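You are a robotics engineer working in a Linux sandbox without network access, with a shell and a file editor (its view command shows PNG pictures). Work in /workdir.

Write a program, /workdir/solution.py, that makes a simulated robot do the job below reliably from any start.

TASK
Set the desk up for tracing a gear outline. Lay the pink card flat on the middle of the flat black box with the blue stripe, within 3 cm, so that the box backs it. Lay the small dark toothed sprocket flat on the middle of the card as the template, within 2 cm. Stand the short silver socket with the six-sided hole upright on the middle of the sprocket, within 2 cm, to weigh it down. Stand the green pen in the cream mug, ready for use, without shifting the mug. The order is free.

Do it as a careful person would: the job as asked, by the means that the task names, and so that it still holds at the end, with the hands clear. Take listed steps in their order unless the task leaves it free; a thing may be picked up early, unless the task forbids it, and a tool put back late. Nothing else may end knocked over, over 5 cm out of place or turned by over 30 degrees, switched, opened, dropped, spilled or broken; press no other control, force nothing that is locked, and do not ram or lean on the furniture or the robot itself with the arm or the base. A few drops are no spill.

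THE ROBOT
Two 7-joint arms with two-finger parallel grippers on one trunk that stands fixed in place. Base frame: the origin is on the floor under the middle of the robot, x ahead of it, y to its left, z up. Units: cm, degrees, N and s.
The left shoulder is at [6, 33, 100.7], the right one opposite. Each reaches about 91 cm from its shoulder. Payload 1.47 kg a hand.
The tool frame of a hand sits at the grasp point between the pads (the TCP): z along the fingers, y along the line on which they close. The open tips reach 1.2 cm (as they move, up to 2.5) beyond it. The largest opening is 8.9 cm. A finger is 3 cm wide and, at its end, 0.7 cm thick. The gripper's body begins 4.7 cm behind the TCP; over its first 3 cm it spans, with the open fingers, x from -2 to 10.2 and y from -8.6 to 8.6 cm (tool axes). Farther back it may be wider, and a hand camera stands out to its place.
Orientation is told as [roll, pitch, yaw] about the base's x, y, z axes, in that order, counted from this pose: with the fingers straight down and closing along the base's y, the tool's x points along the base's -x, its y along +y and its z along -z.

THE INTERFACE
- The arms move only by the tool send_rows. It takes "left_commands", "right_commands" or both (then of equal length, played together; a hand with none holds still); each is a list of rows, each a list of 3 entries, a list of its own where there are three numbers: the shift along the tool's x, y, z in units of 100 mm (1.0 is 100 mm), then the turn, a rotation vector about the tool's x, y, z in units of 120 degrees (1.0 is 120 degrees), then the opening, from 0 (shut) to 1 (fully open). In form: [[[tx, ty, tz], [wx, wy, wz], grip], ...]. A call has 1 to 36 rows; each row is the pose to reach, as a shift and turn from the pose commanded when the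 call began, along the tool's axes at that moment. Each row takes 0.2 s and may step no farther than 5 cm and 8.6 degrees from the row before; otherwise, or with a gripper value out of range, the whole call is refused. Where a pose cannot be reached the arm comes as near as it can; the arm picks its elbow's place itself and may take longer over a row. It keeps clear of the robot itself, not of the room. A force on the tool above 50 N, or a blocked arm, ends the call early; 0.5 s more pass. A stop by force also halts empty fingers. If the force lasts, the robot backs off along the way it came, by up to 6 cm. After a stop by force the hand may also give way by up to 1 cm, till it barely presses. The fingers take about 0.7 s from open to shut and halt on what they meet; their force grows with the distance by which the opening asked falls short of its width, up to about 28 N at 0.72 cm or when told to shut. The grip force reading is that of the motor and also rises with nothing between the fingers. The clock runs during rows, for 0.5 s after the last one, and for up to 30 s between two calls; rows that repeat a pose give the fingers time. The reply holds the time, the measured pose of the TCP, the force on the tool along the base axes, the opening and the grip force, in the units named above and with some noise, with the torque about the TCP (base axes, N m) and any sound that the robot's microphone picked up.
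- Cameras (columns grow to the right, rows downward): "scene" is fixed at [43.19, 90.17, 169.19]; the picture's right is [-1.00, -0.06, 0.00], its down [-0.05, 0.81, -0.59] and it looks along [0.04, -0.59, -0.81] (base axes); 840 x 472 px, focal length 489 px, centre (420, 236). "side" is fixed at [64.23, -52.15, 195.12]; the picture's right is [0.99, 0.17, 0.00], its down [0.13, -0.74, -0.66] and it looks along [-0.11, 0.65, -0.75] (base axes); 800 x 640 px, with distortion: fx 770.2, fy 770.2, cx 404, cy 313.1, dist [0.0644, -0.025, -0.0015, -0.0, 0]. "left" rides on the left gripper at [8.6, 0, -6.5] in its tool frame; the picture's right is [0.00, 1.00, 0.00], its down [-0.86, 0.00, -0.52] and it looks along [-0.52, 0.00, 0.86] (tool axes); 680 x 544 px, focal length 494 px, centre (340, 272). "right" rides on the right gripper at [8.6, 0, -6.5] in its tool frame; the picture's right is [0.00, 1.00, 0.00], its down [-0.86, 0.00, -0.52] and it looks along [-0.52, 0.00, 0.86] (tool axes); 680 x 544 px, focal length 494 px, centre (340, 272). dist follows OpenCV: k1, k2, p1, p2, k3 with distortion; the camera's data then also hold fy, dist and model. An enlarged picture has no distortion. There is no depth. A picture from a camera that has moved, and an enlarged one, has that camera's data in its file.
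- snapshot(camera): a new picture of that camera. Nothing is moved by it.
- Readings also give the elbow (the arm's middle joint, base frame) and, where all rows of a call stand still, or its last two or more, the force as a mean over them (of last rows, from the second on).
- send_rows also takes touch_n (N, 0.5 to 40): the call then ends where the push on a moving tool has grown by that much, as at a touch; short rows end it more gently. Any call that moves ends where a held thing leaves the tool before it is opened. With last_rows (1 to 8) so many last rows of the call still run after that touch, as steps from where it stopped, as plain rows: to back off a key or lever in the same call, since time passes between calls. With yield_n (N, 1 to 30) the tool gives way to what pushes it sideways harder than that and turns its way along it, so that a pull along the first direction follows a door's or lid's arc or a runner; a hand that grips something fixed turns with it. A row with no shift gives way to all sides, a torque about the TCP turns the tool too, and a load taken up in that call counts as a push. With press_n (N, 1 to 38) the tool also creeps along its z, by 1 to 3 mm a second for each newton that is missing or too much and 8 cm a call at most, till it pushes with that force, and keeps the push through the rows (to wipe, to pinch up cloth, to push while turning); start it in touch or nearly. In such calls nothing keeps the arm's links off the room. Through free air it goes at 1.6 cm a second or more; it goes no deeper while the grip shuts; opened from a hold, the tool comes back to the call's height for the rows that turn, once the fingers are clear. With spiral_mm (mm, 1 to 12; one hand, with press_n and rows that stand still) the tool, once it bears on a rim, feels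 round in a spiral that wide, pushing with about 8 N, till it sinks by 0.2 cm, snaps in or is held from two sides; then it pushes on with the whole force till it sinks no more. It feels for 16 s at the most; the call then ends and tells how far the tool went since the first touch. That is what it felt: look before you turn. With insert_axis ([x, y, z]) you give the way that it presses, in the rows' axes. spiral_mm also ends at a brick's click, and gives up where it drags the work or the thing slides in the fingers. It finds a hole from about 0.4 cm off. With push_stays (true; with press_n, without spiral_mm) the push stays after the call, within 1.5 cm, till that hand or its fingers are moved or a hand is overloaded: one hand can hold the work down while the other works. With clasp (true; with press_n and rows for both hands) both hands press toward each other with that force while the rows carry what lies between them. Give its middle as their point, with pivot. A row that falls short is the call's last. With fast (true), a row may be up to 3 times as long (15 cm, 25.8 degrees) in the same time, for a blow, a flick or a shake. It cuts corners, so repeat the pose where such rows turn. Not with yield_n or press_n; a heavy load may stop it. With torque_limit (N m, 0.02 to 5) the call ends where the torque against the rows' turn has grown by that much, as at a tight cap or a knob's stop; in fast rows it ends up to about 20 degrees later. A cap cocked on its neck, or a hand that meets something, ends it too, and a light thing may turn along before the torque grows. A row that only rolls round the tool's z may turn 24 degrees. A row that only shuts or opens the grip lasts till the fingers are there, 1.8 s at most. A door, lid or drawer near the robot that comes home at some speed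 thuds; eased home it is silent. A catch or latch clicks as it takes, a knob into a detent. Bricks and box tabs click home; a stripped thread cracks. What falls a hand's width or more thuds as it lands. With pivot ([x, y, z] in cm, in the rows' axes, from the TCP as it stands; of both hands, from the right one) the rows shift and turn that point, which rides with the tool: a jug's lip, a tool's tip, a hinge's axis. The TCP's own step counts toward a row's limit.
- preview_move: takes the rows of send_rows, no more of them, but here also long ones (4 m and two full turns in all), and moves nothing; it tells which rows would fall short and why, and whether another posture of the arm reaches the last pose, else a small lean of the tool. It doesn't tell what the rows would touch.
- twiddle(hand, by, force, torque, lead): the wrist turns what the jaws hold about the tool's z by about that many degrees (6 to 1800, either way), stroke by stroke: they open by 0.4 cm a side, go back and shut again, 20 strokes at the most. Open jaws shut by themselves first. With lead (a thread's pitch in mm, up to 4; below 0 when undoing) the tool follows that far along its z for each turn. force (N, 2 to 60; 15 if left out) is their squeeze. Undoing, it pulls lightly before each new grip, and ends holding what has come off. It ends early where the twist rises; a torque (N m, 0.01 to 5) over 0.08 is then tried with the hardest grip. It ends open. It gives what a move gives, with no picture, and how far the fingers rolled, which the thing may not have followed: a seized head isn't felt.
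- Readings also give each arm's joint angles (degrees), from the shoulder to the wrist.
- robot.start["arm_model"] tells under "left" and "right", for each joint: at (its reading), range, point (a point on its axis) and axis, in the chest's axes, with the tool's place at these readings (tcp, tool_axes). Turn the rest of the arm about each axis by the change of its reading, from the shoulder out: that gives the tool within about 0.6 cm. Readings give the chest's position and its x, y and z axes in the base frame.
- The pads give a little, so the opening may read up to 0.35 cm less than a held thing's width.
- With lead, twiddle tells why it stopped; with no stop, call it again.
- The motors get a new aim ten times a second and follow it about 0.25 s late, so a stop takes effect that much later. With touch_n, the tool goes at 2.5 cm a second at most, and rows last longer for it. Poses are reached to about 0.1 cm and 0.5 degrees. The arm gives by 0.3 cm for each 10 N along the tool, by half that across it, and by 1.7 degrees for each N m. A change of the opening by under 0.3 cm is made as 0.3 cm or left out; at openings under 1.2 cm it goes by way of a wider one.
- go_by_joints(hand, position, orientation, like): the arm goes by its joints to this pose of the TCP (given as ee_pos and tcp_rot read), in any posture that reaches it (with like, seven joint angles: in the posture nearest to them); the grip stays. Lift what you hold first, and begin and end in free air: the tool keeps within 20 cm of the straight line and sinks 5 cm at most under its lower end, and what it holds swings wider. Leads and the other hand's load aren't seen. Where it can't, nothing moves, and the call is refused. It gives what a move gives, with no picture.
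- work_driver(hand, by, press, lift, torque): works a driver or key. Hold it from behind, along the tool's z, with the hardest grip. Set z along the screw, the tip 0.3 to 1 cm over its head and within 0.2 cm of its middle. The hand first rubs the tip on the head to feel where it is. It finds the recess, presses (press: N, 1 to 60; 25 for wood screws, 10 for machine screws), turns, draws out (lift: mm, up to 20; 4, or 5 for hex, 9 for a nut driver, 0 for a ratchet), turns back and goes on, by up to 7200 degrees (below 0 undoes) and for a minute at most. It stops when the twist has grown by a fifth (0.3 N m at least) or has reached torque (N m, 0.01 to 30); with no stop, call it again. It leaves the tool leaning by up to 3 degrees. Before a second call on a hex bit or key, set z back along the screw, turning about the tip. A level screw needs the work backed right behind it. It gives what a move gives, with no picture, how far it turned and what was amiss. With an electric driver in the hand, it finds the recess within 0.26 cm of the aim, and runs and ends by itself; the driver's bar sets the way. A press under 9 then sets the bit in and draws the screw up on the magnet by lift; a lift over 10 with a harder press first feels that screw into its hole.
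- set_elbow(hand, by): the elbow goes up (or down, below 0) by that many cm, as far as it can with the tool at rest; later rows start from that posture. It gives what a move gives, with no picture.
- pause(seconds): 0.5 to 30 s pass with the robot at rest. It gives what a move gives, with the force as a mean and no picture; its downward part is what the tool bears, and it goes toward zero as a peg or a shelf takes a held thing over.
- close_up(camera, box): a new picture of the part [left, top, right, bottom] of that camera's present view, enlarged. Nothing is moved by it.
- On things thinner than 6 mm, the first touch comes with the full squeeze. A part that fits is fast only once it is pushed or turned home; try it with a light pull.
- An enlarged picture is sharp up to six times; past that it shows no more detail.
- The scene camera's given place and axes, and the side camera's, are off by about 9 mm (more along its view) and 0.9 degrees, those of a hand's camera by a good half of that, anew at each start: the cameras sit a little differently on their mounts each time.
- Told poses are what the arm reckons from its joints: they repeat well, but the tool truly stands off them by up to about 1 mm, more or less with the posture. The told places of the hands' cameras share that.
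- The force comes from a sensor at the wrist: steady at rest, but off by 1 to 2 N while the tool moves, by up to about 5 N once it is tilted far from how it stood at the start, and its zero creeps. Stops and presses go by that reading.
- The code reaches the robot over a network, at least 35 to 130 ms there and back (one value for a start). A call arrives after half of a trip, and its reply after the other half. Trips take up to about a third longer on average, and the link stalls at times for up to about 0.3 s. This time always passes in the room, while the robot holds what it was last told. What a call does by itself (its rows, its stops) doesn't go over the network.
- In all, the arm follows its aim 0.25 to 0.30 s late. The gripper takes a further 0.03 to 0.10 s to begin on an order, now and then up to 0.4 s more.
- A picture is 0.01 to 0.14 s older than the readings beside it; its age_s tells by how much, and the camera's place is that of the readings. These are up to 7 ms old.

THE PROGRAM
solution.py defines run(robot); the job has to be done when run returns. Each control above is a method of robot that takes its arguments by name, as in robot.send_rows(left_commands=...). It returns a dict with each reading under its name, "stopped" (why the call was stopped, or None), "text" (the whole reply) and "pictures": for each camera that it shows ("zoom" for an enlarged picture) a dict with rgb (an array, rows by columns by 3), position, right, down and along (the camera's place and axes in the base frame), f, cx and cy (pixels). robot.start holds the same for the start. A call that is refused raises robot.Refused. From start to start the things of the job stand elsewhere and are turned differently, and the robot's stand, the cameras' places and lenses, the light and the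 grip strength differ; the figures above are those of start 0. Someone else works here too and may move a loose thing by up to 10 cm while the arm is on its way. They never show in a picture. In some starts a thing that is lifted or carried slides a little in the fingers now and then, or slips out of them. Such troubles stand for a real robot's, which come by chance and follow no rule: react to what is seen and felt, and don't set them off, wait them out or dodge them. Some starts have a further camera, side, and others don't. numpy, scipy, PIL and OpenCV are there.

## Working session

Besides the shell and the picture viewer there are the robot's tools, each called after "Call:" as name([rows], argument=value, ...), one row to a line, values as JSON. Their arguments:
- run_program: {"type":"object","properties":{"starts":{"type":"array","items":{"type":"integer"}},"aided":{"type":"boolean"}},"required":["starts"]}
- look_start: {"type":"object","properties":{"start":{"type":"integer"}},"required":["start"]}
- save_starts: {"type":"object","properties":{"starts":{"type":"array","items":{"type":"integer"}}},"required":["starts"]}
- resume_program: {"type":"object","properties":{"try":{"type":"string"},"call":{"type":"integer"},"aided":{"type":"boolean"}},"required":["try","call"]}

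Start 0 reads:
time: 0.0
left_ee_pos: [36.29, 39.49, 122.42]
left_tcp_rot: [0.0, 0.0, 0.0]
left_ft_force: [0.0, 0.0, 0.0]
left_torque: [0.0, 0.0, 0.0]
left_opening: 8.87
left_finger_force: 0.1
left_joint angles: [-73.0, -33.6, 34.1, 95.6, 19.6, 112.0, 144.0]
left_elbow: [5.1, 20.11, 127.48]
right_ee_pos: [32.04, 0.07, 123.52]
right_tcp_rot: [0.1, -0.1, -0.1]
right_ft_force: [0.0, 0.0, 0.0]
right_torque: [0.0, 0.0, 0.0]
right_opening: 8.87
right_finger_force: 0.1
right_joint angles: [51.4, -1.9, 0.4, 73.8, 0.0, 108.0, -128.1]
right_elbow: [8.59, -29.61, 130.18]
chest position: [-0.0, 0.0, 100.71]
chest axes: [[1.0, -0.0002, 0.0], [0.0002, 1.0, 0.0], [0.0, 0.0, 1.0]]
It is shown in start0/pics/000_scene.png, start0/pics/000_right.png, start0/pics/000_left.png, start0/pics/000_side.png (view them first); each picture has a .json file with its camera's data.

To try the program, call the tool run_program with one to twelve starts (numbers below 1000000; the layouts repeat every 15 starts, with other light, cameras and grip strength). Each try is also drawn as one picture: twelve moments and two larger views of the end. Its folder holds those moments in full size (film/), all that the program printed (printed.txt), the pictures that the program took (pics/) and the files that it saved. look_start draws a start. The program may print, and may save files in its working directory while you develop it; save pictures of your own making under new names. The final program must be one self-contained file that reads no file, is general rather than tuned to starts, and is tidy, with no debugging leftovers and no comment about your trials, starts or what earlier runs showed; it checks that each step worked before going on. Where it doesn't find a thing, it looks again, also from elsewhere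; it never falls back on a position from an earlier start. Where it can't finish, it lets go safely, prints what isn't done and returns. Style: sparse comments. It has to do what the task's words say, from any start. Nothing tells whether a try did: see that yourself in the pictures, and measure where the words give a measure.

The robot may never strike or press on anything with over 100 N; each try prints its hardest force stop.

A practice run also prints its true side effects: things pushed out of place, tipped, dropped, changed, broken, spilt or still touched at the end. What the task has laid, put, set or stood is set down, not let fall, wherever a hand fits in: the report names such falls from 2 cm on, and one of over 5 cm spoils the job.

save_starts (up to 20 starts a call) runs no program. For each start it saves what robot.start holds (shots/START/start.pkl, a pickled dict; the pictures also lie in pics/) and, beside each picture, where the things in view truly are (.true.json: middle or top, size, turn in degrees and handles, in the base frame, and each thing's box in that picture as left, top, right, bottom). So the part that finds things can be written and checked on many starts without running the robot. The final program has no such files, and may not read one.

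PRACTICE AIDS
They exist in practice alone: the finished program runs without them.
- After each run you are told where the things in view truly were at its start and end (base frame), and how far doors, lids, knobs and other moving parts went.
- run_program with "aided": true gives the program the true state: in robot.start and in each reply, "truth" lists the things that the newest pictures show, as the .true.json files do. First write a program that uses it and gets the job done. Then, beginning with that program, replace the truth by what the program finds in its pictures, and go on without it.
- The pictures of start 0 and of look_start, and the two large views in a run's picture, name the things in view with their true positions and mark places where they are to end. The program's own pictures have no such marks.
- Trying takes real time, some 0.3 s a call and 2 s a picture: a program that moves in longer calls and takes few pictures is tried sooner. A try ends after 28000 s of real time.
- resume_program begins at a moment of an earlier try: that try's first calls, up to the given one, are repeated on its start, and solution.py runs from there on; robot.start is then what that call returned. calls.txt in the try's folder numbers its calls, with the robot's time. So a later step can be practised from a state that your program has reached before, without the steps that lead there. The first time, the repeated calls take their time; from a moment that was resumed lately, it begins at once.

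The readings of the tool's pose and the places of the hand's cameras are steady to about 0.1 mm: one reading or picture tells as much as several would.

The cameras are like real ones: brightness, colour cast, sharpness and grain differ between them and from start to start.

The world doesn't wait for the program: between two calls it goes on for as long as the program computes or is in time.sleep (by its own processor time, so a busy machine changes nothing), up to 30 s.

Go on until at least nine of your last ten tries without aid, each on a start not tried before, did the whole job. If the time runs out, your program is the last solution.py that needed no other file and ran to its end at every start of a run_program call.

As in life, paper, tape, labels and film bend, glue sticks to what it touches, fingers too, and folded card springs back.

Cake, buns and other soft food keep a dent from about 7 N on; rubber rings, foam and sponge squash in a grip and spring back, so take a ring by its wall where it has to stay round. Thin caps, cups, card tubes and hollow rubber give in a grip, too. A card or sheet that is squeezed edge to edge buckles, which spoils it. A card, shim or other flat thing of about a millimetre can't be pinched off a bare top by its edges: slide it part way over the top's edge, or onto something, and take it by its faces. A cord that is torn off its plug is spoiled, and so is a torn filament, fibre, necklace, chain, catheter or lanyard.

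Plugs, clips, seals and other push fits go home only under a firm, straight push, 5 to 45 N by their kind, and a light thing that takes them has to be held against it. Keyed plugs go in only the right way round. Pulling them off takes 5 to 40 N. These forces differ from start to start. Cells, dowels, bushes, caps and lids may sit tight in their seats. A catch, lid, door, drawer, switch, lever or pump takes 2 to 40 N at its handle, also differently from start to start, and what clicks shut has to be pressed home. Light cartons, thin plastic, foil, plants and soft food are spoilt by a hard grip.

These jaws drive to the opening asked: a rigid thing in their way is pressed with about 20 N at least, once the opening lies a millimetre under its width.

```bash
cd /workdir; ls -laR . | head -50; for f in start0/pics/*.json; do echo $f; cat $f; echo; done; nproc; free -g; python3 -c "import sys, numpy, scipy, cv2, PIL; print(sys.version, numpy.__version__, scipy.__version__, cv2.__version__, PIL.__version__)"
```

```text
.:
total 16
drwxr-xr-x  4 agent agent 4096 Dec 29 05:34 .
drwxr-xr-x 22 root  root  4096 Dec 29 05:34 ..
drwxr-xr-x  2 agent agent 4096 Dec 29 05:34 pics
drwxr-xr-x  3 agent agent 4096 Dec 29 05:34 start0

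./pics:
total 8
drwxr-xr-x 2 agent agent 4096 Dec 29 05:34 .
drwxr-xr-x 4 agent agent 4096 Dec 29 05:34 ..

./start0:
total 12
drwxr-xr-x 3 agent agent 4096 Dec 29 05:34 .
drwxr-xr-x 4 agent agent 4096 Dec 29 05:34 ..
drwxr-xr-x 2 agent agent 4096 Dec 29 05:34 pics

./start0/pics:
total 1956
drwxr-xr-x 2 agent agent   4096 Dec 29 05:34 .
drwxr-xr-x 3 agent agent   4096 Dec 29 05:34 ..
-rw-r--r-- 1 agent agent    191 Jan  1  1970 000_left.json
-rw-r--r-- 1 agent agent 396758 Jan  1  1970 000_left.png
-rw-r--r-- 1 agent agent    191 Jan  1  1970 000_right.json
-rw-r--r-- 1 agent agent 366580 Jan  1  1970 000_right.png
-rw-r--r-- 1 agent agent    196 Jan  1  1970 000_scene.json
-rw-r--r-- 1 agent agent 555517 Jan  1  1970 000_scene.png
-rw-r--r-- 1 agent agent    271 Jan  1  1970 000_side.json
-rw-r--r-- 1 agent agent 654073 Jan  1  1970 000_side.png
start0/pics/000_left.json
{"position": [27.63, 39.57, 128.83], "right": [0.0014, 1.0, 0.0], "down": [0.8561, -0.0013, 0.5168], "along": [0.5168, -0.0007, -0.8561], "f": 494.5, "cx": 340.0, "cy": 272.0, "age_s": 0.051}
start0/pics/000_right.json
{"position": [23.43, 0.05, 129.99], "right": [0.0022, 1.0, 0.0026], "down": [0.8551, -0.0033, 0.5185], "along": [0.5185, 0.001, -0.8551], "f": 494.5, "cx": 340.0, "cy": 272.0, "age_s": 0.025}
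start0/pics/000_scene.json
{"position": [43.19, 90.17, 169.19], "right": [-0.9982, -0.0598, 0.0], "down": [-0.0483, 0.806, -0.5899], "along": [0.0353, -0.5888, -0.8075], "f": 489.2, "cx": 420.0, "cy": 236.0, "age_s": 0.076}
start0/pics/000_side.json
{"position": [64.23, -52.15, 195.12], "right": [0.986, 0.1669, 0.0], "down": [0.1257, -0.7428, -0.6577], "along": [-0.1098, 0.6484, -0.7533], "f": 770.2, "cx": 404.0, "cy": 313.1, "fy": 770.2, "dist": [0.0644, -0.025, -0.0015, -0.0, 0], "model": "radial", "age_s": 0.113}
2
               total        used        free      shared  buff/cache   available
Mem:               3           0           3           0           0           3
Swap:              0           0           0
3.13.15 (main, Aug  5 2026, 12:25:43) [GCC 15.3.0] 2.3.5 1.16.1 4.12.0 12.3.0
```

View /workdir/start0/pics/000_scene.png

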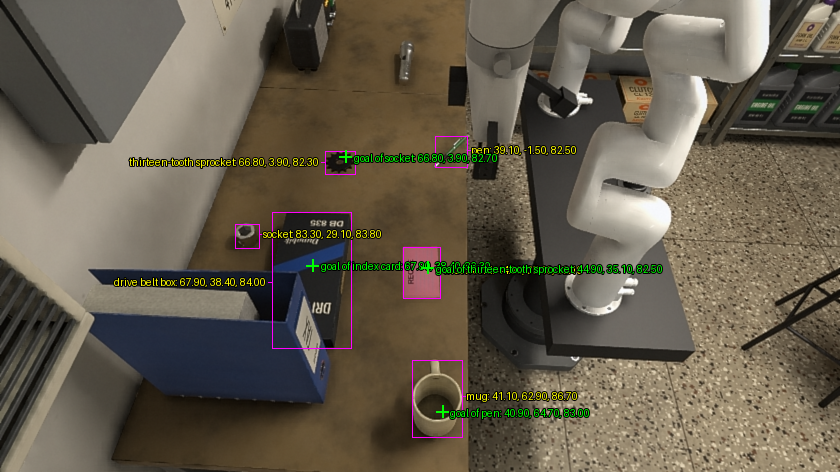

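View /workdir/start0/pics/000_right.png

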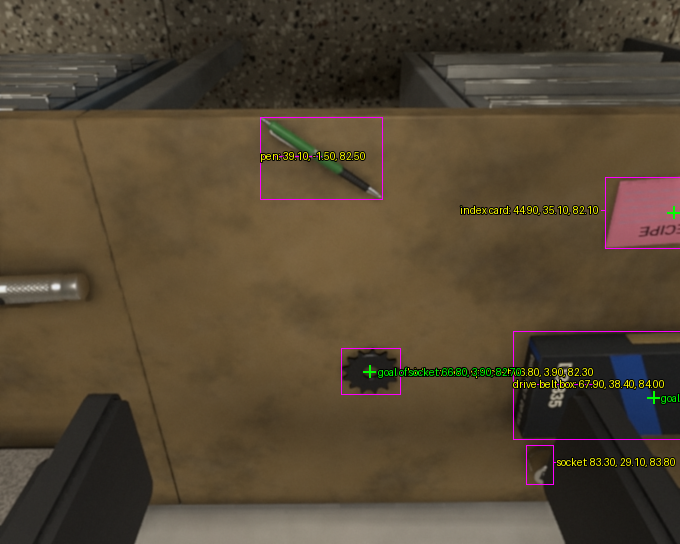

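View /workdir/start0/pics/000_left.png

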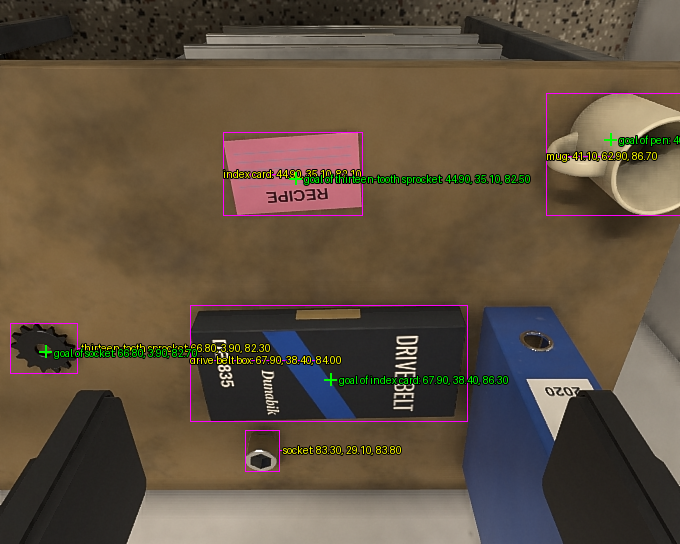

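View /workdir/start0/pics/000_side.png

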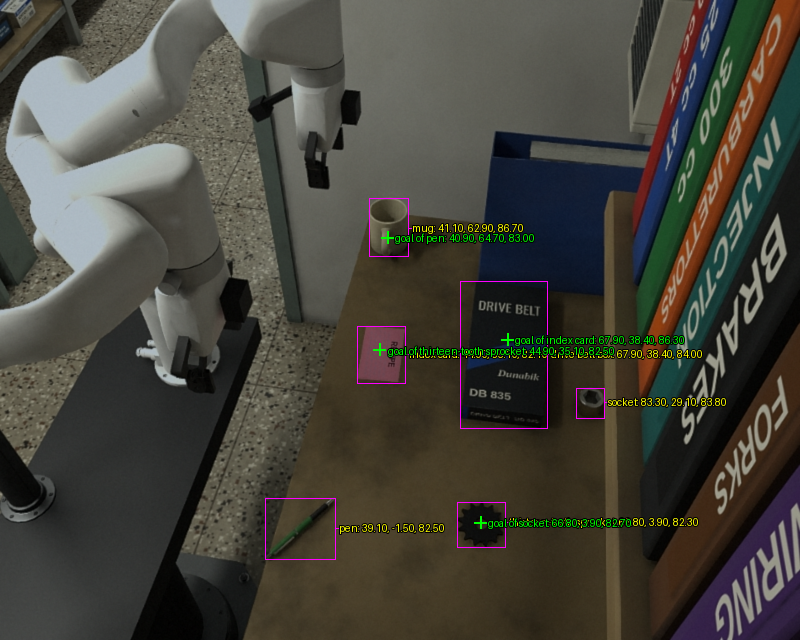

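Call:
save_starts(starts=[0,1,2,3,4,5,6,7,8,9,10,11,12,13,14,15,16,17,18,19])

```text
shots/0: start.pkl, pics/000_scene.true.json, pics/000_right.true.json, pics/000_left.true.json, pics/000_side.true.json
shots/1: start.pkl, pics/000_scene.true.json, pics/000_right.true.json, pics/000_left.true.json, pics/000_side.true.json
shots/2: start.pkl, pics/000_scene.true.json, pics/000_right.true.json, pics/000_left.true.json, pics/000_side.true.json
shots/3: start.pkl, pics/000_scene.true.json, pics/000_right.true.json, pics/000_left.true.json, pics/000_side.true.json
shots/4: start.pkl, pics/000_scene.true.json, pics/000_right.true.json, pics/000_left.true.json, pics/000_side.true.json
shots/5: start.pkl, pics/000_scene.true.json, pics/000_right.true.json, pics/000_left.true.json, pics/000_side.true.json
shots/6: start.pkl, pics/000_scene.true.json, pics/000_right.true.json, pics/000_left.true.json, pics/000_side.true.json
shots/7: start.pkl, pics/000_scene.true.json, pics/000_right.true.json, pics/000_left.true.json, pics/000_side.true.json
shots/8: start.pkl, pics/000_scene.true.json, pics/000_right.true.json, pics/000_left.true.json, pics/000_side.true.json
shots/9: start.pkl, pics/000_scene.true.json, pics/000_right.true.json, pics/000_left.true.json, pics/000_side.true.json
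shots/10: start.pkl, pics/000_scene.true.json, pics/000_right.true.json, pics/000_left.true.json, pics/000_side.true.json
shots/11: start.pkl, pics/000_scene.true.json, pics/000_right.true.json, pics/000_left.true.json, pics/000_side.true.json
shots/12: start.pkl, pics/000_scene.true.json, pics/000_right.true.json, pics/000_left.true.json, pics/000_side.true.json
shots/13: start.pkl, pics/000_scene.true.json, pics/000_right.true.json, pics/000_left.true.json, pics/000_side.true.json
shots/14: start.pkl, pics/000_scene.true.json, pics/000_right.true.json, pics/000_left.true.json, pics/000_side.true.json
shots/15: start.pkl, pics/000_scene.true.json, pics/000_right.true.json, pics/000_left.true.json, pics/000_side.true.json
shots/16: start.pkl, pics/000_scene.true.json, pics/000_right.true.json, pics/000_left.true.json, pics/000_side.true.json
shots/17: start.pkl, pics/000_scene.true.json, pics/000_right.true.json, pics/000_left.true.json, pics/000_side.true.json
shots/18: start.pkl, pics/000_scene.true.json, pics/000_right.true.json, pics/000_left.true.json, pics/000_side.true.json
shots/19: start.pkl, pics/000_scene.true.json, pics/000_right.true.json, pics/000_left.true.json, pics/000_side.true.json
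```

```bash
cd /workdir; ls shots/0 shots/0/pics; cat shots/0/pics/000_scene.true.json; echo; python3 -c "
import pickle
d=pickle.load(open('shots/0/start.pkl','rb'))
for k,v in d.items():
    if k=='pictures':
        for c,p in v.items(): print(c,{a:(b.shape if hasattr(b,'shape') and a=='rgb' else b) for a,b in p.items()})
    else: print(k,repr(v))
"
```

```text
shots/0:
pics
start.pkl

shots/0/pics:
000_left.json
000_left.png
000_left.true.json
000_right.json
000_right.png
000_right.true.json
000_scene.json
000_scene.png
000_scene.true.json
000_side.json
000_side.png
000_side.true.json
{"time_s": 0.0, "things": [{"name": "index card", "centre": [44.9, 35.1, 82.1], "size": [12.7, 7.6, 0.2], "yaw": -86.0, "tilt": 0, "foot_top_z": [82.0, 82.2], "box": [403, 247, 440, 298]}, {"name": "drive belt box", "centre": [67.9, 38.4, 84.0], "size": [14.0, 30.0, 4.0], "yaw": 1.0, "tilt": 0, "foot_top_z": [82.0, 86.0], "box": [272, 212, 351, 348]}, {"name": "thirteen-tooth sprocket", "centre": [66.8, 3.9, 82.3], "size": [7.3, 7.3, 0.6], "yaw": -155.0, "tilt": 0, "foot_top_z": [82.0, 82.6], "box": [325, 151, 355, 174]}, {"name": "socket", "centre": [83.3, 29.1, 83.8], "size": [4.2, 4.2, 3.6], "yaw": 174.0, "tilt": 0, "foot_top_z": [82.0, 85.6], "box": [235, 224, 259, 248]}, {"name": "pen", "centre": [39.1, -1.5, 82.5], "size": [14.2, 1.2, 1.0], "yaw": 55.0, "tilt": 0, "foot_top_z": [82.0, 83.0], "box": [435, 136, 467, 167]}, {"name": "mug", "centre": [41.1, 62.9, 86.7], "size": [11.6, 7.8, 9.5], "yaw": -86.0, "tilt": 0, "foot_top_z": [82.0, 91.5], "handles": [[41.5, 57.6, 87.5]], "box": [412, 360, 462, 437]}]}
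stopped None
text 'time: 0.0\nleft_ee_pos: [36.29, 39.49, 122.42]\nleft_tcp_rot: [0.0, 0.0, 0.0]\nleft_ft_force: [0.0, 0.0, 0.0]\nleft_torque: [0.0, 0.0, 0.0]\nleft_opening: 8.87\nleft_finger_force: 0.1\nleft_joint angles: [-73.0, -33.6, 34.1, 95.6, 19.6, 112.0, 144.0]\nleft_elbow: [5.1, 20.11, 127.48]\nright_ee_pos: [32.04, 0.07, 123.52]\nright_tcp_rot: [0.1, -0.1, -0.1]\nright_ft_force: [0.0, 0.0, 0.0]\nright_torque: [0.0, 0.0, 0.0]\nright_opening: 8.87\nright_finger_force: 0.1\nright_joint angles: [51.4, -1.9, 0.4, 73.8, 0.0, 108.0, -128.1]\nright_elbow: [8.59, -29.61, 130.18]\nchest position: [-0.0, 0.0, 100.71]\nchest axes: [[1.0, -0.0002, 0.0], [0.0002, 1.0, 0.0], [0.0, 0.0, 1.0]]'
time 0.0
left_ee_pos [36.29, 39.49, 122.42]
left_tcp_rot [0.0, 0.0, 0.0]
left_ft_force [0.0, 0.0, 0.0]
left_torque [0.0, 0.0, 0.0]
left_opening 8.87
left_finger_force 0.1
left_joint angles [-73.0, -33.6, 34.1, 95.6, 19.6, 112.0, 144.0]
left_elbow [5.1, 20.11, 127.48]
right_ee_pos [32.04, 0.07, 123.52]
right_tcp_rot [0.1, -0.1, -0.1]
right_ft_force [0.0, 0.0, 0.0]
right_torque [0.0, 0.0, 0.0]
right_opening 8.87
right_finger_force 0.1
right_joint angles [51.4, -1.9, 0.4, 73.8, 0.0, 108.0, -128.1]
right_elbow [8.59, -29.61, 130.18]
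chest position [-0.0, 0.0, 100.71]
chest axes [[1.0, -0.0002, 0.0], [0.0002, 1.0, 0.0], [0.0, 0.0, 1.0]]
scene {'position': array([ 43.19,  90.17, 169.19]), 'right': array([-0.9982, -0.0598,  0.    ]), 'down': array([-0.0483,  0.806 , -0.5899]), 'along': array([ 0.0353, -0.5888, -0.8075]), 'f': 489.2, 'cx': 420.0, 'cy': 236.0, 'age_s': 0.076, 'rgb': (472, 840, 3)}
right {'position': array([2.3430e+01, 5.0000e-02, 1.2999e+02]), 'right': array([0.0022, 1.    , 0.0026]), 'down': array([ 0.8551, -0.0033,  0.5185]), 'along': array([ 0.5185,  0.001 , -0.8551]), 'f': 494.5, 'cx': 340.0, 'cy': 272.0, 'age_s': 0.025, 'rgb': (544, 680, 3)}
left {'position': array([ 27.63,  39.57, 128.83]), 'right': array([0.0014, 1.    , 0.    ]), 'down': array([ 0.8561, -0.0013,  0.5168]), 'along': array([ 5.168e-01, -7.000e-04, -8.561e-01]), 'f': 494.5, 'cx': 340.0, 'cy': 272.0, 'age_s': 0.051, 'rgb': (544, 680, 3)}
side {'position': array([ 64.23, -52.15, 195.12]), 'right': array([0.986 , 0.1669, 0.    ]), 'down': array([ 0.1257, -0.7428, -0.6577]), 'along': array([-0.1098,  0.6484, -0.7533]), 'f': 770.2, 'cx': 404.0, 'cy': 313.1, 'fy': 770.2, 'dist': array([ 0.0644, -0.025 , -0.0015, -0.    ,  0.    ]), 'model': 'radial', 'age_s': 0.113, 'rgb': (640, 800, 3)}
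arm_model {'left': {'at': [-72.97, -33.6, 34.13, 95.62, 19.57, 112.02, 144.04], 'range': [[-175.0, 175.0], [-116.0, 118.0], [-175.0, 175.0], [-3.0, 181.0], [-175.0, 175.0], [-95.0, 178.0], [-175.0, 175.0]], 'point': [[6.0, 33.0, 0.0], [6.0, 33.0, 0.0], [1.25, 17.49, 24.4], [5.13, 20.09, 26.81], [30.15, 35.03, 46.4], [30.15, 35.03, 46.4], [36.3, 39.49, 36.7]], 'axis': [[0.0, 0.0, -1.0], [-0.9562, 0.2928, 0.0], [0.162, 0.5292, -0.8329], [-0.6547, 0.6892, 0.3105], [-0.7507, -0.5444, -0.3744], [-0.5871, 0.8096, -0.0001], [0.0004, 0.0004, 1.0]], 'slides': [False, False, False, False, False, False, False], 'tcp': [36.29, 39.48, 21.72], 'tool_axes': [[-1.0, 0.0001, 0.0004], [0.0001, 1.0, -0.0004], [-0.0004, -0.0004, -1.0]]}, 'right': {'at': [51.39, -1.89, 0.4, 73.76, 0.01, 107.99, -128.15], 'range': [[-175.0, 175.0], [-116.0, 118.0], [-175.0, 175.0], [-3.0, 181.0], [-175.0, 175.0], [-95.0, 178.0], [-175.0, 175.0]], 'point': [[6.0, -33.0, 0.0], [6.0, -33.0, 0.0], [5.4, -33.76, 29.28], [8.64, -29.63, 29.46], [27.28, -5.95, 47.48], [27.28, -5.95, 47.48], [31.99, 0.04, 37.8]], 'axis': [[0.0, 0.0, 1.0], [-0.7815, 0.624, 0.0], [-0.0206, -0.0258, 0.9995], [-0.7858, 0.6184, -0.0002], [0.5877, 0.7468, 0.3113], [-0.7859, 0.6184, -0.0001], [0.0017, 0.002, -1.0]], 'slides': [False, False, False, False, False, False, False], 'tcp': [32.02, 0.07, 22.82], 'tool_axes': [[-1.0, 0.0009, -0.0017], [0.0009, 1.0, 0.002], [0.0017, 0.002, -1.0]]}}
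```

```bash
cd /workdir; cat > summ.py <<'E'
import json,glob,pickle,sys
for s in map(int,sys.argv[1:]):
    d=pickle.load(open(f'shots/{s}/start.pkl','rb'))
    T={}
    seen={}
    for f in glob.glob(f'shots/{s}/pics/*.true.json'):
        for t in json.load(open(f))['things']:
            T[t['name']]=t; seen.setdefault(t['name'],[]).append(f.split('_')[-1].split('.')[0])
    print('START',s,'L',d['left_ee_pos'],d['left_tcp_rot'],'R',d['right_ee_pos'],d['right_tcp_rot'],'chest',d['chest position'],list(d['pictures']), d['pictures']['scene']['position'])
    for n,t in sorted(T.items()):
        print('   ',n,t['centre'],t['size'],t['yaw'],t['tilt'],t['foot_top_z'],t.get('handles',''),seen[n])
E
python3 summ.py $(seq 0 19)
```

```text
START 0 L [36.29, 39.49, 122.42] [0.0, 0.0, 0.0] R [32.04, 0.07, 123.52] [0.1, -0.1, -0.1] chest [-0.0, 0.0, 100.71] ['scene', 'right', 'left', 'side'] [ 43.19  90.17 169.19]
    drive belt box [67.9, 38.4, 84.0] [14.0, 30.0, 4.0] 1.0 0 [82.0, 86.0]  ['side', 'scene', 'right', 'left']
    index card [44.9, 35.1, 82.1] [12.7, 7.6, 0.2] -86.0 0 [82.0, 82.2]  ['side', 'scene', 'right', 'left']
    mug [41.1, 62.9, 86.7] [11.6, 7.8, 9.5] -86.0 0 [82.0, 91.5] [[41.5, 57.6, 87.5]] ['side', 'scene', 'right', 'left']
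    pen [39.1, -1.5, 82.5] [14.2, 1.2, 1.0] 55.0 0 [82.0, 83.0]  ['side', 'scene', 'right', 'left']
    socket [83.3, 29.1, 83.8] [4.2, 4.2, 3.6] 174.0 0 [82.0, 85.6]  ['side', 'scene', 'right', 'left']
    thirteen-tooth sprocket [66.8, 3.9, 82.3] [7.3, 7.3, 0.6] -155.0 0 [82.0, 82.6]  ['side', 'scene', 'right', 'left']
START 1 L [37.52, 11.2, 120.36] [0.0, 0.0, -0.1] R [32.68, -21.57, 122.67] [0.0, 0.0, 0.0] chest [0.01, -0.02, 100.71] ['scene', 'right', 'left', 'side'] [ 63.77  54.84 176.27]
    drive belt box [56.3, -16.7, 84.0] [14.0, 30.0, 4.0] -176.0 0 [82.0, 86.0]  ['side', 'scene', 'right', 'left']
    index card [30.6, 0.2, 82.1] [12.7, 7.6, 0.2] -86.0 0 [82.0, 82.2]  ['side', 'scene', 'right', 'left']
    mug [34.6, 32.6, 86.7] [11.6, 7.8, 9.5] -152.0 0 [82.0, 91.5] [[29.9, 30.0, 87.5]] ['side', 'scene', 'right', 'left']
    pen [33.2, -17.1, 82.5] [14.2, 1.2, 1.0] 26.0 0 [82.0, 83.0]  ['side', 'scene', 'right', 'left']
    socket [77.8, 3.6, 83.8] [4.2, 4.2, 3.6] 89.0 0 [82.0, 85.6]  ['side', 'scene', 'right', 'left']
    thirteen-tooth sprocket [36.9, -27.3, 82.3] [7.3, 7.3, 0.6] 124.0 0 [82.0, 82.6]  ['side', 'scene', 'right', 'left']
START 2 L [32.7, 21.57, 120.82] [0.0, -0.1, 0.0] R [36.88, -13.16, 123.57] [0.0, 0.0, 0.0] chest [0.01, 0.0, 100.69] ['scene', 'right', 'left', 'side'] [ 53.94  56.72 173.9 ]
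    drive belt box [75.2, 1.4, 84.0] [14.0, 30.0, 4.0] -18.0 0 [82.0, 86.0]  ['side', 'scene', 'right', 'left']
    index card [38.1, 2.9, 82.1] [12.7, 7.6, 0.2] -86.0 0 [82.0, 82.2]  ['side', 'scene', 'right', 'left']
    mug [50.0, 28.5, 86.7] [11.6, 7.8, 9.5] 58.0 0 [82.0, 91.5] [[52.8, 33.1, 87.5]] ['side', 'scene', 'right', 'left']
    pen [47.7, -0.2, 82.5] [14.2, 1.2, 1.0] -81.0 0 [82.0, 83.0]  ['side', 'scene', 'right', 'left']
    socket [79.3, 31.7, 83.8] [4.2, 4.2, 3.6] 18.0 0 [82.0, 85.6]  ['side', 'scene', 'right', 'left']
    thirteen-tooth sprocket [66.8, -22.9, 82.3] [7.3, 7.3, 0.6] -48.0 0 [82.0, 82.6]  ['side', 'scene', 'right', 'left']
START 3 L [37.03, 12.82, 115.87] [0.1, 0.0, 0.0] R [36.77, -13.63, 122.21] [0.0, -0.1, -0.1] chest [-0.02, 0.0, 100.7] ['scene', 'right', 'left', 'side'] [ 55.46  58.42 173.75]
    drive belt box [60.7, -3.9, 84.0] [14.0, 30.0, 4.0] -17.0 0 [82.0, 86.0]  ['side', 'scene', 'right', 'left']
    index card [39.5, -17.6, 82.1] [12.7, 7.6, 0.2] -86.0 0 [82.0, 82.2]  ['side', 'scene', 'right', 'left']
    mug [57.9, 35.6, 86.7] [11.6, 7.8, 9.5] -173.0 0 [82.0, 91.5] [[52.6, 34.9, 87.5]] ['side', 'scene', 'right', 'left']
    pen [33.9, -2.1, 82.5] [14.2, 1.2, 1.0] -125.0 0 [82.0, 83.0]  ['side', 'scene', 'right', 'left']
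    socket [80.4, 4.6, 83.8] [4.2, 4.2, 3.6] -49.0 0 [82.0, 85.6]  ['side', 'scene', 'right', 'left']
    thirteen-tooth sprocket [61.6, -28.9, 82.3] [7.3, 7.3, 0.6] 37.0 0 [82.0, 82.6]  ['side', 'scene', 'right', 'left']
START 4 L [37.12, 27.64, 118.34] [0.0, 0.0, 0.0] R [38.98, -3.88, 118.8] [0.0, 0.0, -0.1] chest [-0.0, -0.01, 100.71] ['scene', 'right', 'left', 'side'] [ 66.14  70.5  174.81]
    drive belt box [62.9, -7.9, 84.0] [14.0, 30.0, 4.0] -159.0 0 [82.0, 86.0]  ['side', 'scene', 'right', 'left']
    index card [66.4, 37.5, 82.1] [12.7, 7.6, 0.2] -86.0 0 [82.0, 82.2]  ['side', 'scene', 'right', 'left']
    mug [36.7, 42.4, 86.7] [11.6, 7.8, 9.5] -134.0 0 [82.0, 91.5] [[32.9, 38.5, 87.5]] ['side', 'scene', 'right', 'left']
    pen [43.1, 9.7, 82.5] [14.2, 1.2, 1.0] 52.0 0 [82.0, 83.0]  ['side', 'scene', 'right', 'left']
    socket [66.7, 23.3, 83.8] [4.2, 4.2, 3.6] 70.0 0 [82.0, 85.6]  ['side', 'scene', 'right', 'left']
    thirteen-tooth sprocket [41.9, -15.8, 82.3] [7.3, 7.3, 0.6] -56.0 0 [82.0, 82.6]  ['side', 'scene', 'right', 'left']
START 5 L [32.05, 22.48, 120.86] [0.0, 0.0, 0.0] R [38.45, -7.49, 120.39] [0.0, 0.0, -0.1] chest [-0.01, 0.0, 100.7] ['scene', 'right', 'left', 'side'] [ 51.11  76.83 164.06]
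    drive belt box [49.6, 4.4, 84.0] [14.0, 30.0, 4.0] 83.0 0 [82.0, 86.0]  ['side', 'scene', 'right', 'left']
    index card [55.2, 21.5, 82.1] [12.7, 7.6, 0.2] -86.0 0 [82.0, 82.2]  ['side', 'scene', 'right', 'left']
    mug [54.9, 45.9, 86.7] [11.6, 7.8, 9.5] 167.0 0 [82.0, 91.5] [[49.6, 47.1, 87.5]] ['side', 'scene', 'right', 'left']
    pen [46.9, -13.1, 82.5] [14.2, 1.2, 1.0] -132.0 0 [82.0, 83.0]  ['side', 'scene', 'right', 'left']
    socket [57.4, 33.4, 83.8] [4.2, 4.2, 3.6] 121.0 0 [82.0, 85.6]  ['side', 'scene', 'right', 'left']
    thirteen-tooth sprocket [47.8, -34.0, 82.3] [7.3, 7.3, 0.6] 86.0 0 [82.0, 82.6]  ['side', 'scene', 'right', 'left']
START 6 L [39.58, 32.04, 112.79] [-0.1, 0.0, 0.0] R [32.02, -2.32, 120.22] [0.1, 0.1, -0.1] chest [0.03, 0.01, 100.71] ['scene', 'right', 'left', 'side'] [ 43.46 -77.19 155.48]
    drive belt box [64.0, 7.1, 84.0] [14.0, 30.0, 4.0] -100.0 0 [82.0, 86.0]  ['side', 'scene', 'right', 'left']
    index card [29.5, 8.1, 82.1] [12.7, 7.6, 0.2] -86.0 0 [82.0, 82.2]  ['side', 'scene', 'right', 'left']
    mug [51.8, 43.3, 86.7] [11.6, 7.8, 9.5] -149.0 0 [82.0, 91.5] [[47.2, 40.5, 87.5]] ['side', 'scene', 'right', 'left']
    pen [45.1, 7.4, 82.5] [14.2, 1.2, 1.0] 94.0 0 [82.0, 83.0]  ['side', 'scene', 'right', 'left']
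    ring binder [65.0, 55.0, 97.9] [7.8, 28.5, 31.8] -90.0 0 [82.0, 113.8]  ['side', 'scene', 'right', 'left']
    socket [64.6, 42.2, 83.8] [4.2, 4.2, 3.6] 127.0 0 [82.0, 85.6]  ['side', 'scene', 'right', 'left']
    thirteen-tooth sprocket [44.4, -37.9, 82.3] [7.3, 7.3, 0.6] -117.0 0 [82.0, 82.6]  ['side', 'scene', 'right', 'left']
START 7 L [37.39, 11.62, 117.88] [0.0, 0.0, 0.0] R [33.7, -19.97, 116.58] [0.0, 0.0, -0.1] chest [-0.0, -0.0, 100.72] ['scene', 'right', 'left', 'side'] [ 70.21  62.55 176.  ]
    drive belt box [70.1, -9.6, 84.0] [14.0, 30.0, 4.0] -114.0 0 [82.0, 86.0]  ['side', 'scene', 'right', 'left']
    index card [47.6, -12.8, 82.1] [12.7, 7.6, 0.2] -86.0 0 [82.0, 82.2]  ['side', 'scene', 'right', 'left']
    mug [44.4, 33.2, 86.7] [11.6, 7.8, 9.5] -35.0 0 [82.0, 91.5] [[48.8, 30.1, 87.5]] ['side', 'scene', 'right', 'left']
    pen [56.4, -33.5, 82.5] [14.2, 1.2, 1.0] 92.0 0 [82.0, 83.0]  ['side', 'scene', 'right', 'left']
    socket [58.6, 7.4, 83.8] [4.2, 4.2, 3.6] -112.0 0 [82.0, 85.6]  ['side', 'scene', 'right', 'left']
    thirteen-tooth sprocket [45.4, -36.0, 82.3] [7.3, 7.3, 0.6] 95.0 0 [82.0, 82.6]  ['side', 'scene', 'right', 'left']
START 8 L [27.81, 27.55, 121.44] [-0.3, -0.1, -0.2] R [38.92, -4.62, 119.48] [-0.1, 0.1, 0.0] chest [-0.0, 0.01, 100.69] ['scene', 'right', 'left', 'side'] [ 58.89 -53.07 164.5 ]
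    drive belt box [77.4, 18.6, 84.0] [14.0, 30.0, 4.0] -91.0 0 [82.0, 86.0]  ['side', 'scene', 'right', 'left']
    index card [41.8, 28.6, 82.1] [12.7, 7.6, 0.2] -86.0 0 [82.0, 82.2]  ['side', 'scene', 'right', 'left']
    mug [59.7, 51.2, 86.7] [11.6, 7.8, 9.5] -49.0 0 [82.0, 91.5] [[63.2, 47.2, 87.5]] ['side', 'scene', 'right', 'left']
    pen [49.7, -1.7, 82.5] [14.2, 1.2, 1.0] 16.0 0 [82.0, 83.0]  ['side', 'scene', 'right', 'left']
    socket [78.5, 50.7, 83.8] [4.2, 4.2, 3.6] -91.0 0 [82.0, 85.6]  ['side', 'scene', 'right', 'left']
    thirteen-tooth sprocket [49.9, -13.9, 82.3] [7.3, 7.3, 0.6] -51.0 0 [82.0, 82.6]  ['side', 'scene', 'right', 'left']
START 9 L [31.72, 22.96, 119.45] [0.0, 0.0, 0.0] R [38.05, -8.95, 119.55] [0.0, 0.0, 0.0] chest [0.01, 0.01, 100.69] ['scene', 'right', 'left', 'side'] [ 53.5   69.24 179.37]
    drive belt box [69.1, 2.2, 84.0] [14.0, 30.0, 4.0] 60.0 0 [82.0, 86.0]  ['side', 'scene', 'right', 'left']
    index card [33.9, 32.2, 82.1] [12.7, 7.6, 0.2] -86.0 0 [82.0, 82.2]  ['side', 'scene', 'right', 'left']
    mug [59.2, 33.1, 86.7] [11.6, 7.8, 9.5] -97.0 0 [82.0, 91.5] [[58.5, 27.8, 87.5]] ['side', 'scene', 'right', 'left']
    pen [42.6, -3.4, 82.5] [14.2, 1.2, 1.0] 50.0 0 [82.0, 83.0]  ['side', 'scene', 'right', 'left']
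    socket [76.2, 36.3, 83.8] [4.2, 4.2, 3.6] -26.0 0 [82.0, 85.6]  ['side', 'scene', 'right', 'left']
    thirteen-tooth sprocket [82.6, -18.5, 82.3] [7.3, 7.3, 0.6] -48.0 0 [82.0, 82.6]  ['side', 'scene', 'right', 'left']
START 10 L [38.11, 40.21, 119.51] [0.0, 0.0, 0.0] R [39.11, -2.77, 118.3] [0.0, 0.0, 0.0] chest [0.01, -0.01, 100.7] ['scene', 'right', 'left', 'side'] [ 65.38  80.71 172.06]
    drive belt box [71.1, 14.9, 84.0] [14.0, 30.0, 4.0] -132.0 0 [82.0, 86.0]  ['side', 'scene', 'right', 'left']
    index card [33.8, 27.7, 82.1] [12.7, 7.6, 0.2] -86.0 0 [82.0, 82.2]  ['side', 'scene', 'right', 'left']
    mug [37.6, 47.5, 86.7] [11.6, 7.8, 9.5] -4.0 0 [82.0, 91.5] [[42.9, 47.1, 87.5]] ['side', 'scene', 'right', 'left']
    pen [43.5, 15.8, 82.5] [14.2, 1.2, 1.0] -113.0 0 [82.0, 83.0]  ['side', 'scene', 'right', 'left']
    socket [73.0, 46.1, 83.8] [4.2, 4.2, 3.6] 112.0 0 [82.0, 85.6]  ['side', 'scene', 'right', 'left']
    thirteen-tooth sprocket [80.0, -14.9, 82.3] [7.3, 7.3, 0.6] -32.0 0 [82.0, 82.6]  ['side', 'scene', 'right', 'left']
START 11 L [35.34, 16.88, 112.65] [0.0, 0.0, 0.0] R [36.16, -15.05, 112.78] [0.0, 0.0, 0.0] chest [0.02, 0.0, 100.7] ['scene', 'right', 'left', 'side'] [ 55.95  61.58 177.99]
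    drive belt box [74.7, -9.5, 84.0] [14.0, 30.0, 4.0] -31.0 0 [82.0, 86.0]  ['side', 'scene', 'right', 'left']
    index card [37.3, -8.5, 82.1] [12.7, 7.6, 0.2] -86.0 0 [82.0, 82.2]  ['side', 'scene', 'right', 'left']
    mug [45.0, 37.6, 86.7] [11.6, 7.8, 9.5] -29.0 0 [82.0, 91.5] [[49.7, 35.0, 87.5]] ['side', 'scene', 'right', 'left']
    pen [45.1, -24.7, 82.5] [14.2, 1.2, 1.0] 65.0 0 [82.0, 83.0]  ['side', 'scene', 'right', 'left']
    socket [71.0, 35.6, 83.8] [4.2, 4.2, 3.6] -81.0 0 [82.0, 85.6]  ['side', 'scene', 'right', 'left']
    thirteen-tooth sprocket [58.4, -40.0, 82.3] [7.3, 7.3, 0.6] 119.0 0 [82.0, 82.6]  ['side', 'scene', 'right', 'left']
START 12 L [29.03, 26.16, 121.34] [-0.1, 0.3, -0.4] R [45.87, -6.14, 120.02] [0.0, -0.1, 0.0] chest [-0.01, -0.01, 100.7] ['scene', 'right', 'left', 'side'] [ 36.61  86.08 162.19]
    drive belt box [71.9, 5.1, 84.0] [14.0, 30.0, 4.0] -84.0 0 [82.0, 86.0]  ['side', 'scene', 'right', 'left']
    index card [45.6, 23.9, 82.1] [12.7, 7.6, 0.2] -86.0 0 [82.0, 82.2]  ['side', 'scene', 'right', 'left']
    mug [38.0, 49.6, 86.7] [11.6, 7.8, 9.5] 95.0 0 [82.0, 91.5] [[37.5, 54.9, 87.5]] ['side', 'scene', 'right', 'left']
    pen [34.4, 8.8, 82.5] [14.2, 1.2, 1.0] -96.0 0 [82.0, 83.0]  ['side', 'scene', 'right', 'left']
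    socket [57.0, 22.8, 83.8] [4.2, 4.2, 3.6] -86.0 0 [82.0, 85.6]  ['side', 'scene', 'right', 'left']
    thirteen-tooth sprocket [65.9, -31.7, 82.3] [7.3, 7.3, 0.6] 133.0 0 [82.0, 82.6]  ['side', 'scene', 'right', 'left']
START 13 L [41.88, 42.13, 116.18] [0.0, 0.0, 0.1] R [32.02, -0.66, 123.37] [0.0, 0.0, 0.0] chest [-0.01, 0.0, 100.69] ['scene', 'right', 'left', 'side'] [ 29.56 -58.2  156.95]
    drive belt box [77.7, 8.4, 84.0] [14.0, 30.0, 4.0] -166.0 0 [82.0, 86.0]  ['side', 'scene', 'right', 'left']
    index card [61.0, 23.1, 82.1] [12.7, 7.6, 0.2] -86.0 0 [82.0, 82.2]  ['side', 'scene', 'right', 'left']
    mug [44.6, 49.0, 86.7] [11.6, 7.8, 9.5] 90.0 0 [82.0, 91.5] [[44.6, 54.3, 87.5]] ['side', 'scene', 'right', 'left']
    pen [40.3, 2.4, 82.5] [14.2, 1.2, 1.0] 174.0 0 [82.0, 83.0]  ['side', 'scene', 'right', 'left']
    ring binder [70.0, 60.0, 97.9] [7.8, 28.5, 31.8] -90.0 0 [82.0, 113.8]  ['side', 'scene', 'right', 'left']
    socket [63.8, 45.2, 83.8] [4.2, 4.2, 3.6] -166.0 0 [82.0, 85.6]  ['side', 'scene', 'right', 'left']
    thirteen-tooth sprocket [79.6, -14.4, 82.3] [7.3, 7.3, 0.6] 40.0 0 [82.0, 82.6]  ['side', 'scene', 'right', 'left']
START 14 L [41.22, 21.07, 115.41] [0.0, 0.2, 0.1] R [34.77, -18.01, 115.64] [0.1, 0.1, 0.0] chest [0.0, 0.0, 100.72] ['scene', 'right', 'left', 'side'] [  4.51  35.32 173.15]
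    drive belt box [71.9, -2.3, 84.0] [14.0, 30.0, 4.0] 175.0 0 [82.0, 86.0]  ['side', 'scene', 'right', 'left']
    index card [28.5, 7.0, 82.1] [12.7, 7.6, 0.2] -86.0 0 [82.0, 82.2]  ['side', 'scene', 'right', 'left']
    mug [42.4, 28.8, 86.7] [11.6, 7.8, 9.5] 72.0 0 [82.0, 91.5] [[44.0, 33.9, 87.5]] ['side', 'scene', 'right', 'left']
    pen [50.5, -6.3, 82.5] [14.2, 1.2, 1.0] -122.0 0 [82.0, 83.0]  ['side', 'scene', 'right', 'left']
    socket [48.0, 16.4, 83.8] [4.2, 4.2, 3.6] -149.0 0 [82.0, 85.6]  ['side', 'scene', 'right', 'left']
    thirteen-tooth sprocket [39.3, -37.5, 82.3] [7.3, 7.3, 0.6] 140.0 0 [82.0, 82.6]  ['side', 'scene', 'right', 'left']
START 15 L [38.35, 52.97, 113.95] [0.0, 0.0, 0.0] R [31.89, 3.1, 115.24] [0.0, 0.0, 0.0] chest [0.02, 0.0, 100.71] ['scene', 'right', 'left', 'side'] [ 47.05 -32.61 166.03]
    drive belt box [67.9, 38.4, 84.0] [14.0, 30.0, 4.0] 2.0 0 [82.0, 86.0]  ['side', 'scene', 'right', 'left']
    index card [44.9, 35.1, 82.1] [12.7, 7.6, 0.2] -86.0 0 [82.0, 82.2]  ['side', 'scene', 'right', 'left']
    mug [41.0, 62.9, 86.7] [11.6, 7.8, 9.5] -86.0 0 [82.0, 91.5] [[41.5, 57.6, 87.5]] ['side', 'scene', 'right', 'left']
    pen [39.1, -1.5, 82.5] [14.2, 1.2, 1.0] 55.0 0 [82.0, 83.0]  ['side', 'scene', 'right', 'left']
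    ring binder [75.0, 60.0, 97.9] [7.8, 28.5, 31.8] -90.0 0 [82.0, 113.8]  ['side', 'scene', 'right', 'left']
    socket [83.3, 29.1, 83.8] [4.2, 4.2, 3.6] 174.0 0 [82.0, 85.6]  ['side', 'scene', 'right', 'left']
    thirteen-tooth sprocket [66.8, 3.9, 82.3] [7.3, 7.3, 0.6] -155.0 0 [82.0, 82.6]  ['side', 'scene', 'right', 'left']
START 16 L [37.01, 12.72, 112.59] [0.1, 0.1, -0.1] R [34.62, -18.33, 114.12] [0.1, 0.0, -0.1] chest [0.01, 0.01, 100.7] ['scene', 'right', 'left', 'side'] [ 46.97  83.44 147.69]
    drive belt box [56.3, -16.7, 84.0] [14.0, 30.0, 4.0] -176.0 0 [82.0, 86.0]  ['side', 'scene', 'right', 'left']
    index card [30.6, 0.2, 82.1] [12.7, 7.6, 0.2] -86.0 0 [82.0, 82.2]  ['side', 'scene', 'right', 'left']
    mug [34.6, 32.6, 86.7] [11.6, 7.8, 9.5] -152.0 0 [82.0, 91.5] [[29.9, 30.0, 87.5]] ['side', 'scene', 'right', 'left']
    pen [33.2, -17.1, 82.5] [14.2, 1.2, 1.0] 26.0 0 [82.0, 83.0]  ['side', 'scene', 'right', 'left']
    socket [77.8, 3.6, 83.8] [4.2, 4.2, 3.6] 89.0 0 [82.0, 85.6]  ['side', 'scene', 'right', 'left']
    thirteen-tooth sprocket [36.9, -27.3, 82.3] [7.3, 7.3, 0.6] 124.0 0 [82.0, 82.6]  ['side', 'scene', 'right', 'left']
START 17 L [32.96, 21.24, 117.17] [0.0, 0.0, 0.1] R [37.98, -9.62, 120.74] [0.0, 0.0, 0.0] chest [-0.01, -0.0, 100.71] ['scene', 'right', 'left', 'side'] [ 38.4   71.3  159.07]
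    drive belt box [75.2, 1.4, 84.0] [14.0, 30.0, 4.0] -18.0 0 [82.0, 86.0]  ['side', 'scene', 'right', 'left']
    index card [38.1, 2.9, 82.1] [12.7, 7.6, 0.2] -86.0 0 [82.0, 82.2]  ['side', 'scene', 'right', 'left']
    mug [50.0, 28.5, 86.7] [11.6, 7.8, 9.5] 58.0 0 [82.0, 91.5] [[52.8, 33.1, 87.5]] ['side', 'scene', 'right', 'left']
    pen [47.7, -0.2, 82.5] [14.2, 1.2, 1.0] -81.0 0 [82.0, 83.0]  ['side', 'scene', 'right', 'left']
    socket [79.3, 31.7, 83.8] [4.2, 4.2, 3.6] 18.0 0 [82.0, 85.6]  ['side', 'scene', 'right', 'left']
    thirteen-tooth sprocket [66.8, -22.9, 82.3] [7.3, 7.3, 0.6] -48.0 0 [82.0, 82.6]  ['side', 'scene', 'right', 'left']
START 18 L [35.89, 15.67, 113.25] [0.0, 0.0, 0.0] R [33.77, -19.93, 117.93] [-0.1, 0.0, 0.0] chest [-0.0, -0.01, 100.69] ['scene', 'right', 'left', 'side'] [ 52.1  -72.41 151.93]
    drive belt box [60.7, -3.9, 84.0] [14.0, 30.0, 4.0] -17.0 0 [82.0, 86.0]  ['side', 'scene', 'right', 'left']
    index card [39.5, -17.6, 82.1] [12.7, 7.6, 0.2] -86.0 0 [82.0, 82.2]  ['side', 'scene', 'right', 'left']
    mug [57.9, 35.6, 86.7] [11.6, 7.8, 9.5] -173.0 0 [82.0, 91.5] [[52.6, 34.9, 87.5]] ['side', 'scene', 'right', 'left']
    pen [33.9, -2.1, 82.5] [14.2, 1.2, 1.0] -125.0 0 [82.0, 83.0]  ['side', 'scene', 'right', 'left']
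    socket [80.4, 4.6, 83.8] [4.2, 4.2, 3.6] -49.0 0 [82.0, 85.6]  ['side', 'scene', 'right', 'left']
    thirteen-tooth sprocket [61.6, -28.9, 82.3] [7.3, 7.3, 0.6] 37.0 0 [82.0, 82.6]  ['side', 'scene', 'right', 'left']
START 19 L [33.74, 31.66, 113.48] [0.0, 0.0, 0.0] R [38.2, -8.69, 114.75] [0.0, 0.0, 0.0] chest [-0.0, -0.0, 100.7] ['scene', 'right', 'left', 'side'] [ 73.94  82.3  159.91]
    drive belt box [62.9, -7.9, 84.0] [14.0, 30.0, 4.0] -159.0 0 [82.0, 86.0]  ['side', 'scene', 'right', 'left']
    index card [66.4, 37.5, 82.1] [12.7, 7.6, 0.2] -86.0 0 [82.0, 82.2]  ['side', 'scene', 'right', 'left']
    mug [36.7, 42.4, 86.7] [11.6, 7.8, 9.5] -134.0 0 [82.0, 91.5] [[32.9, 38.5, 87.5]] ['side', 'scene', 'right', 'left']
    pen [43.1, 9.7, 82.5] [14.2, 1.2, 1.0] 52.0 0 [82.0, 83.0]  ['side', 'scene', 'right', 'left']
    socket [66.7, 23.3, 83.8] [4.2, 4.2, 3.6] 70.0 0 [82.0, 85.6]  ['side', 'scene', 'right', 'left']
    thirteen-tooth sprocket [41.9, -15.8, 82.3] [7.3, 7.3, 0.6] -56.0 0 [82.0, 82.6]  ['side', 'scene', 'right', 'left']
```

```bash
cd /workdir; mkdir -p v; cat > mont.py <<'E'
import sys,cv2,numpy as np
def mont(files,cols,scale,out,labels=None):
    ims=[]
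    for i,f in enumerate(files):
        im=cv2.imread(f) if isinstance(f,str) else f
        im=cv2.resize(im,None,fx=scale,fy=scale,interpolation=cv2.INTER_AREA if scale<1 else cv2.INTER_CUBIC)
        lab=labels[i] if labels else (f if isinstance(f,str) else '')
        cv2.putText(im,lab[-40:],(3,14),0,0.45,(0,255,255),1)
        ims.append(im)
    h=max(i.shape[0] for i in ims);w=max(i.shape[1] for i in ims)
    rows=(len(ims)+cols-1)//cols
    M=np.zeros((rows*h,cols*w,3),np.uint8)
    for k,i in enumerate(ims): M[k//cols*h:k//cols*h+i.shape[0],k%cols*w:k%cols*w+i.shape[1]]=i
    cv2.imwrite(out,M)
if __name__=='__main__':
    mont(sys.argv[4:],int(sys.argv[2]),float(sys.argv[3]),sys.argv[1])
E
python3 mont.py v/a.png 3 0.75 $(for i in 1 2 3 4 5 6 7 8 9; do echo shots/$i/pics/000_scene.png; done)
python3 mont.py v/b.png 3 0.75 $(for i in 10 11 12 13 14 15 16 18 19; do echo shots/$i/pics/000_scene.png; done)
```

```text
(no output)
```

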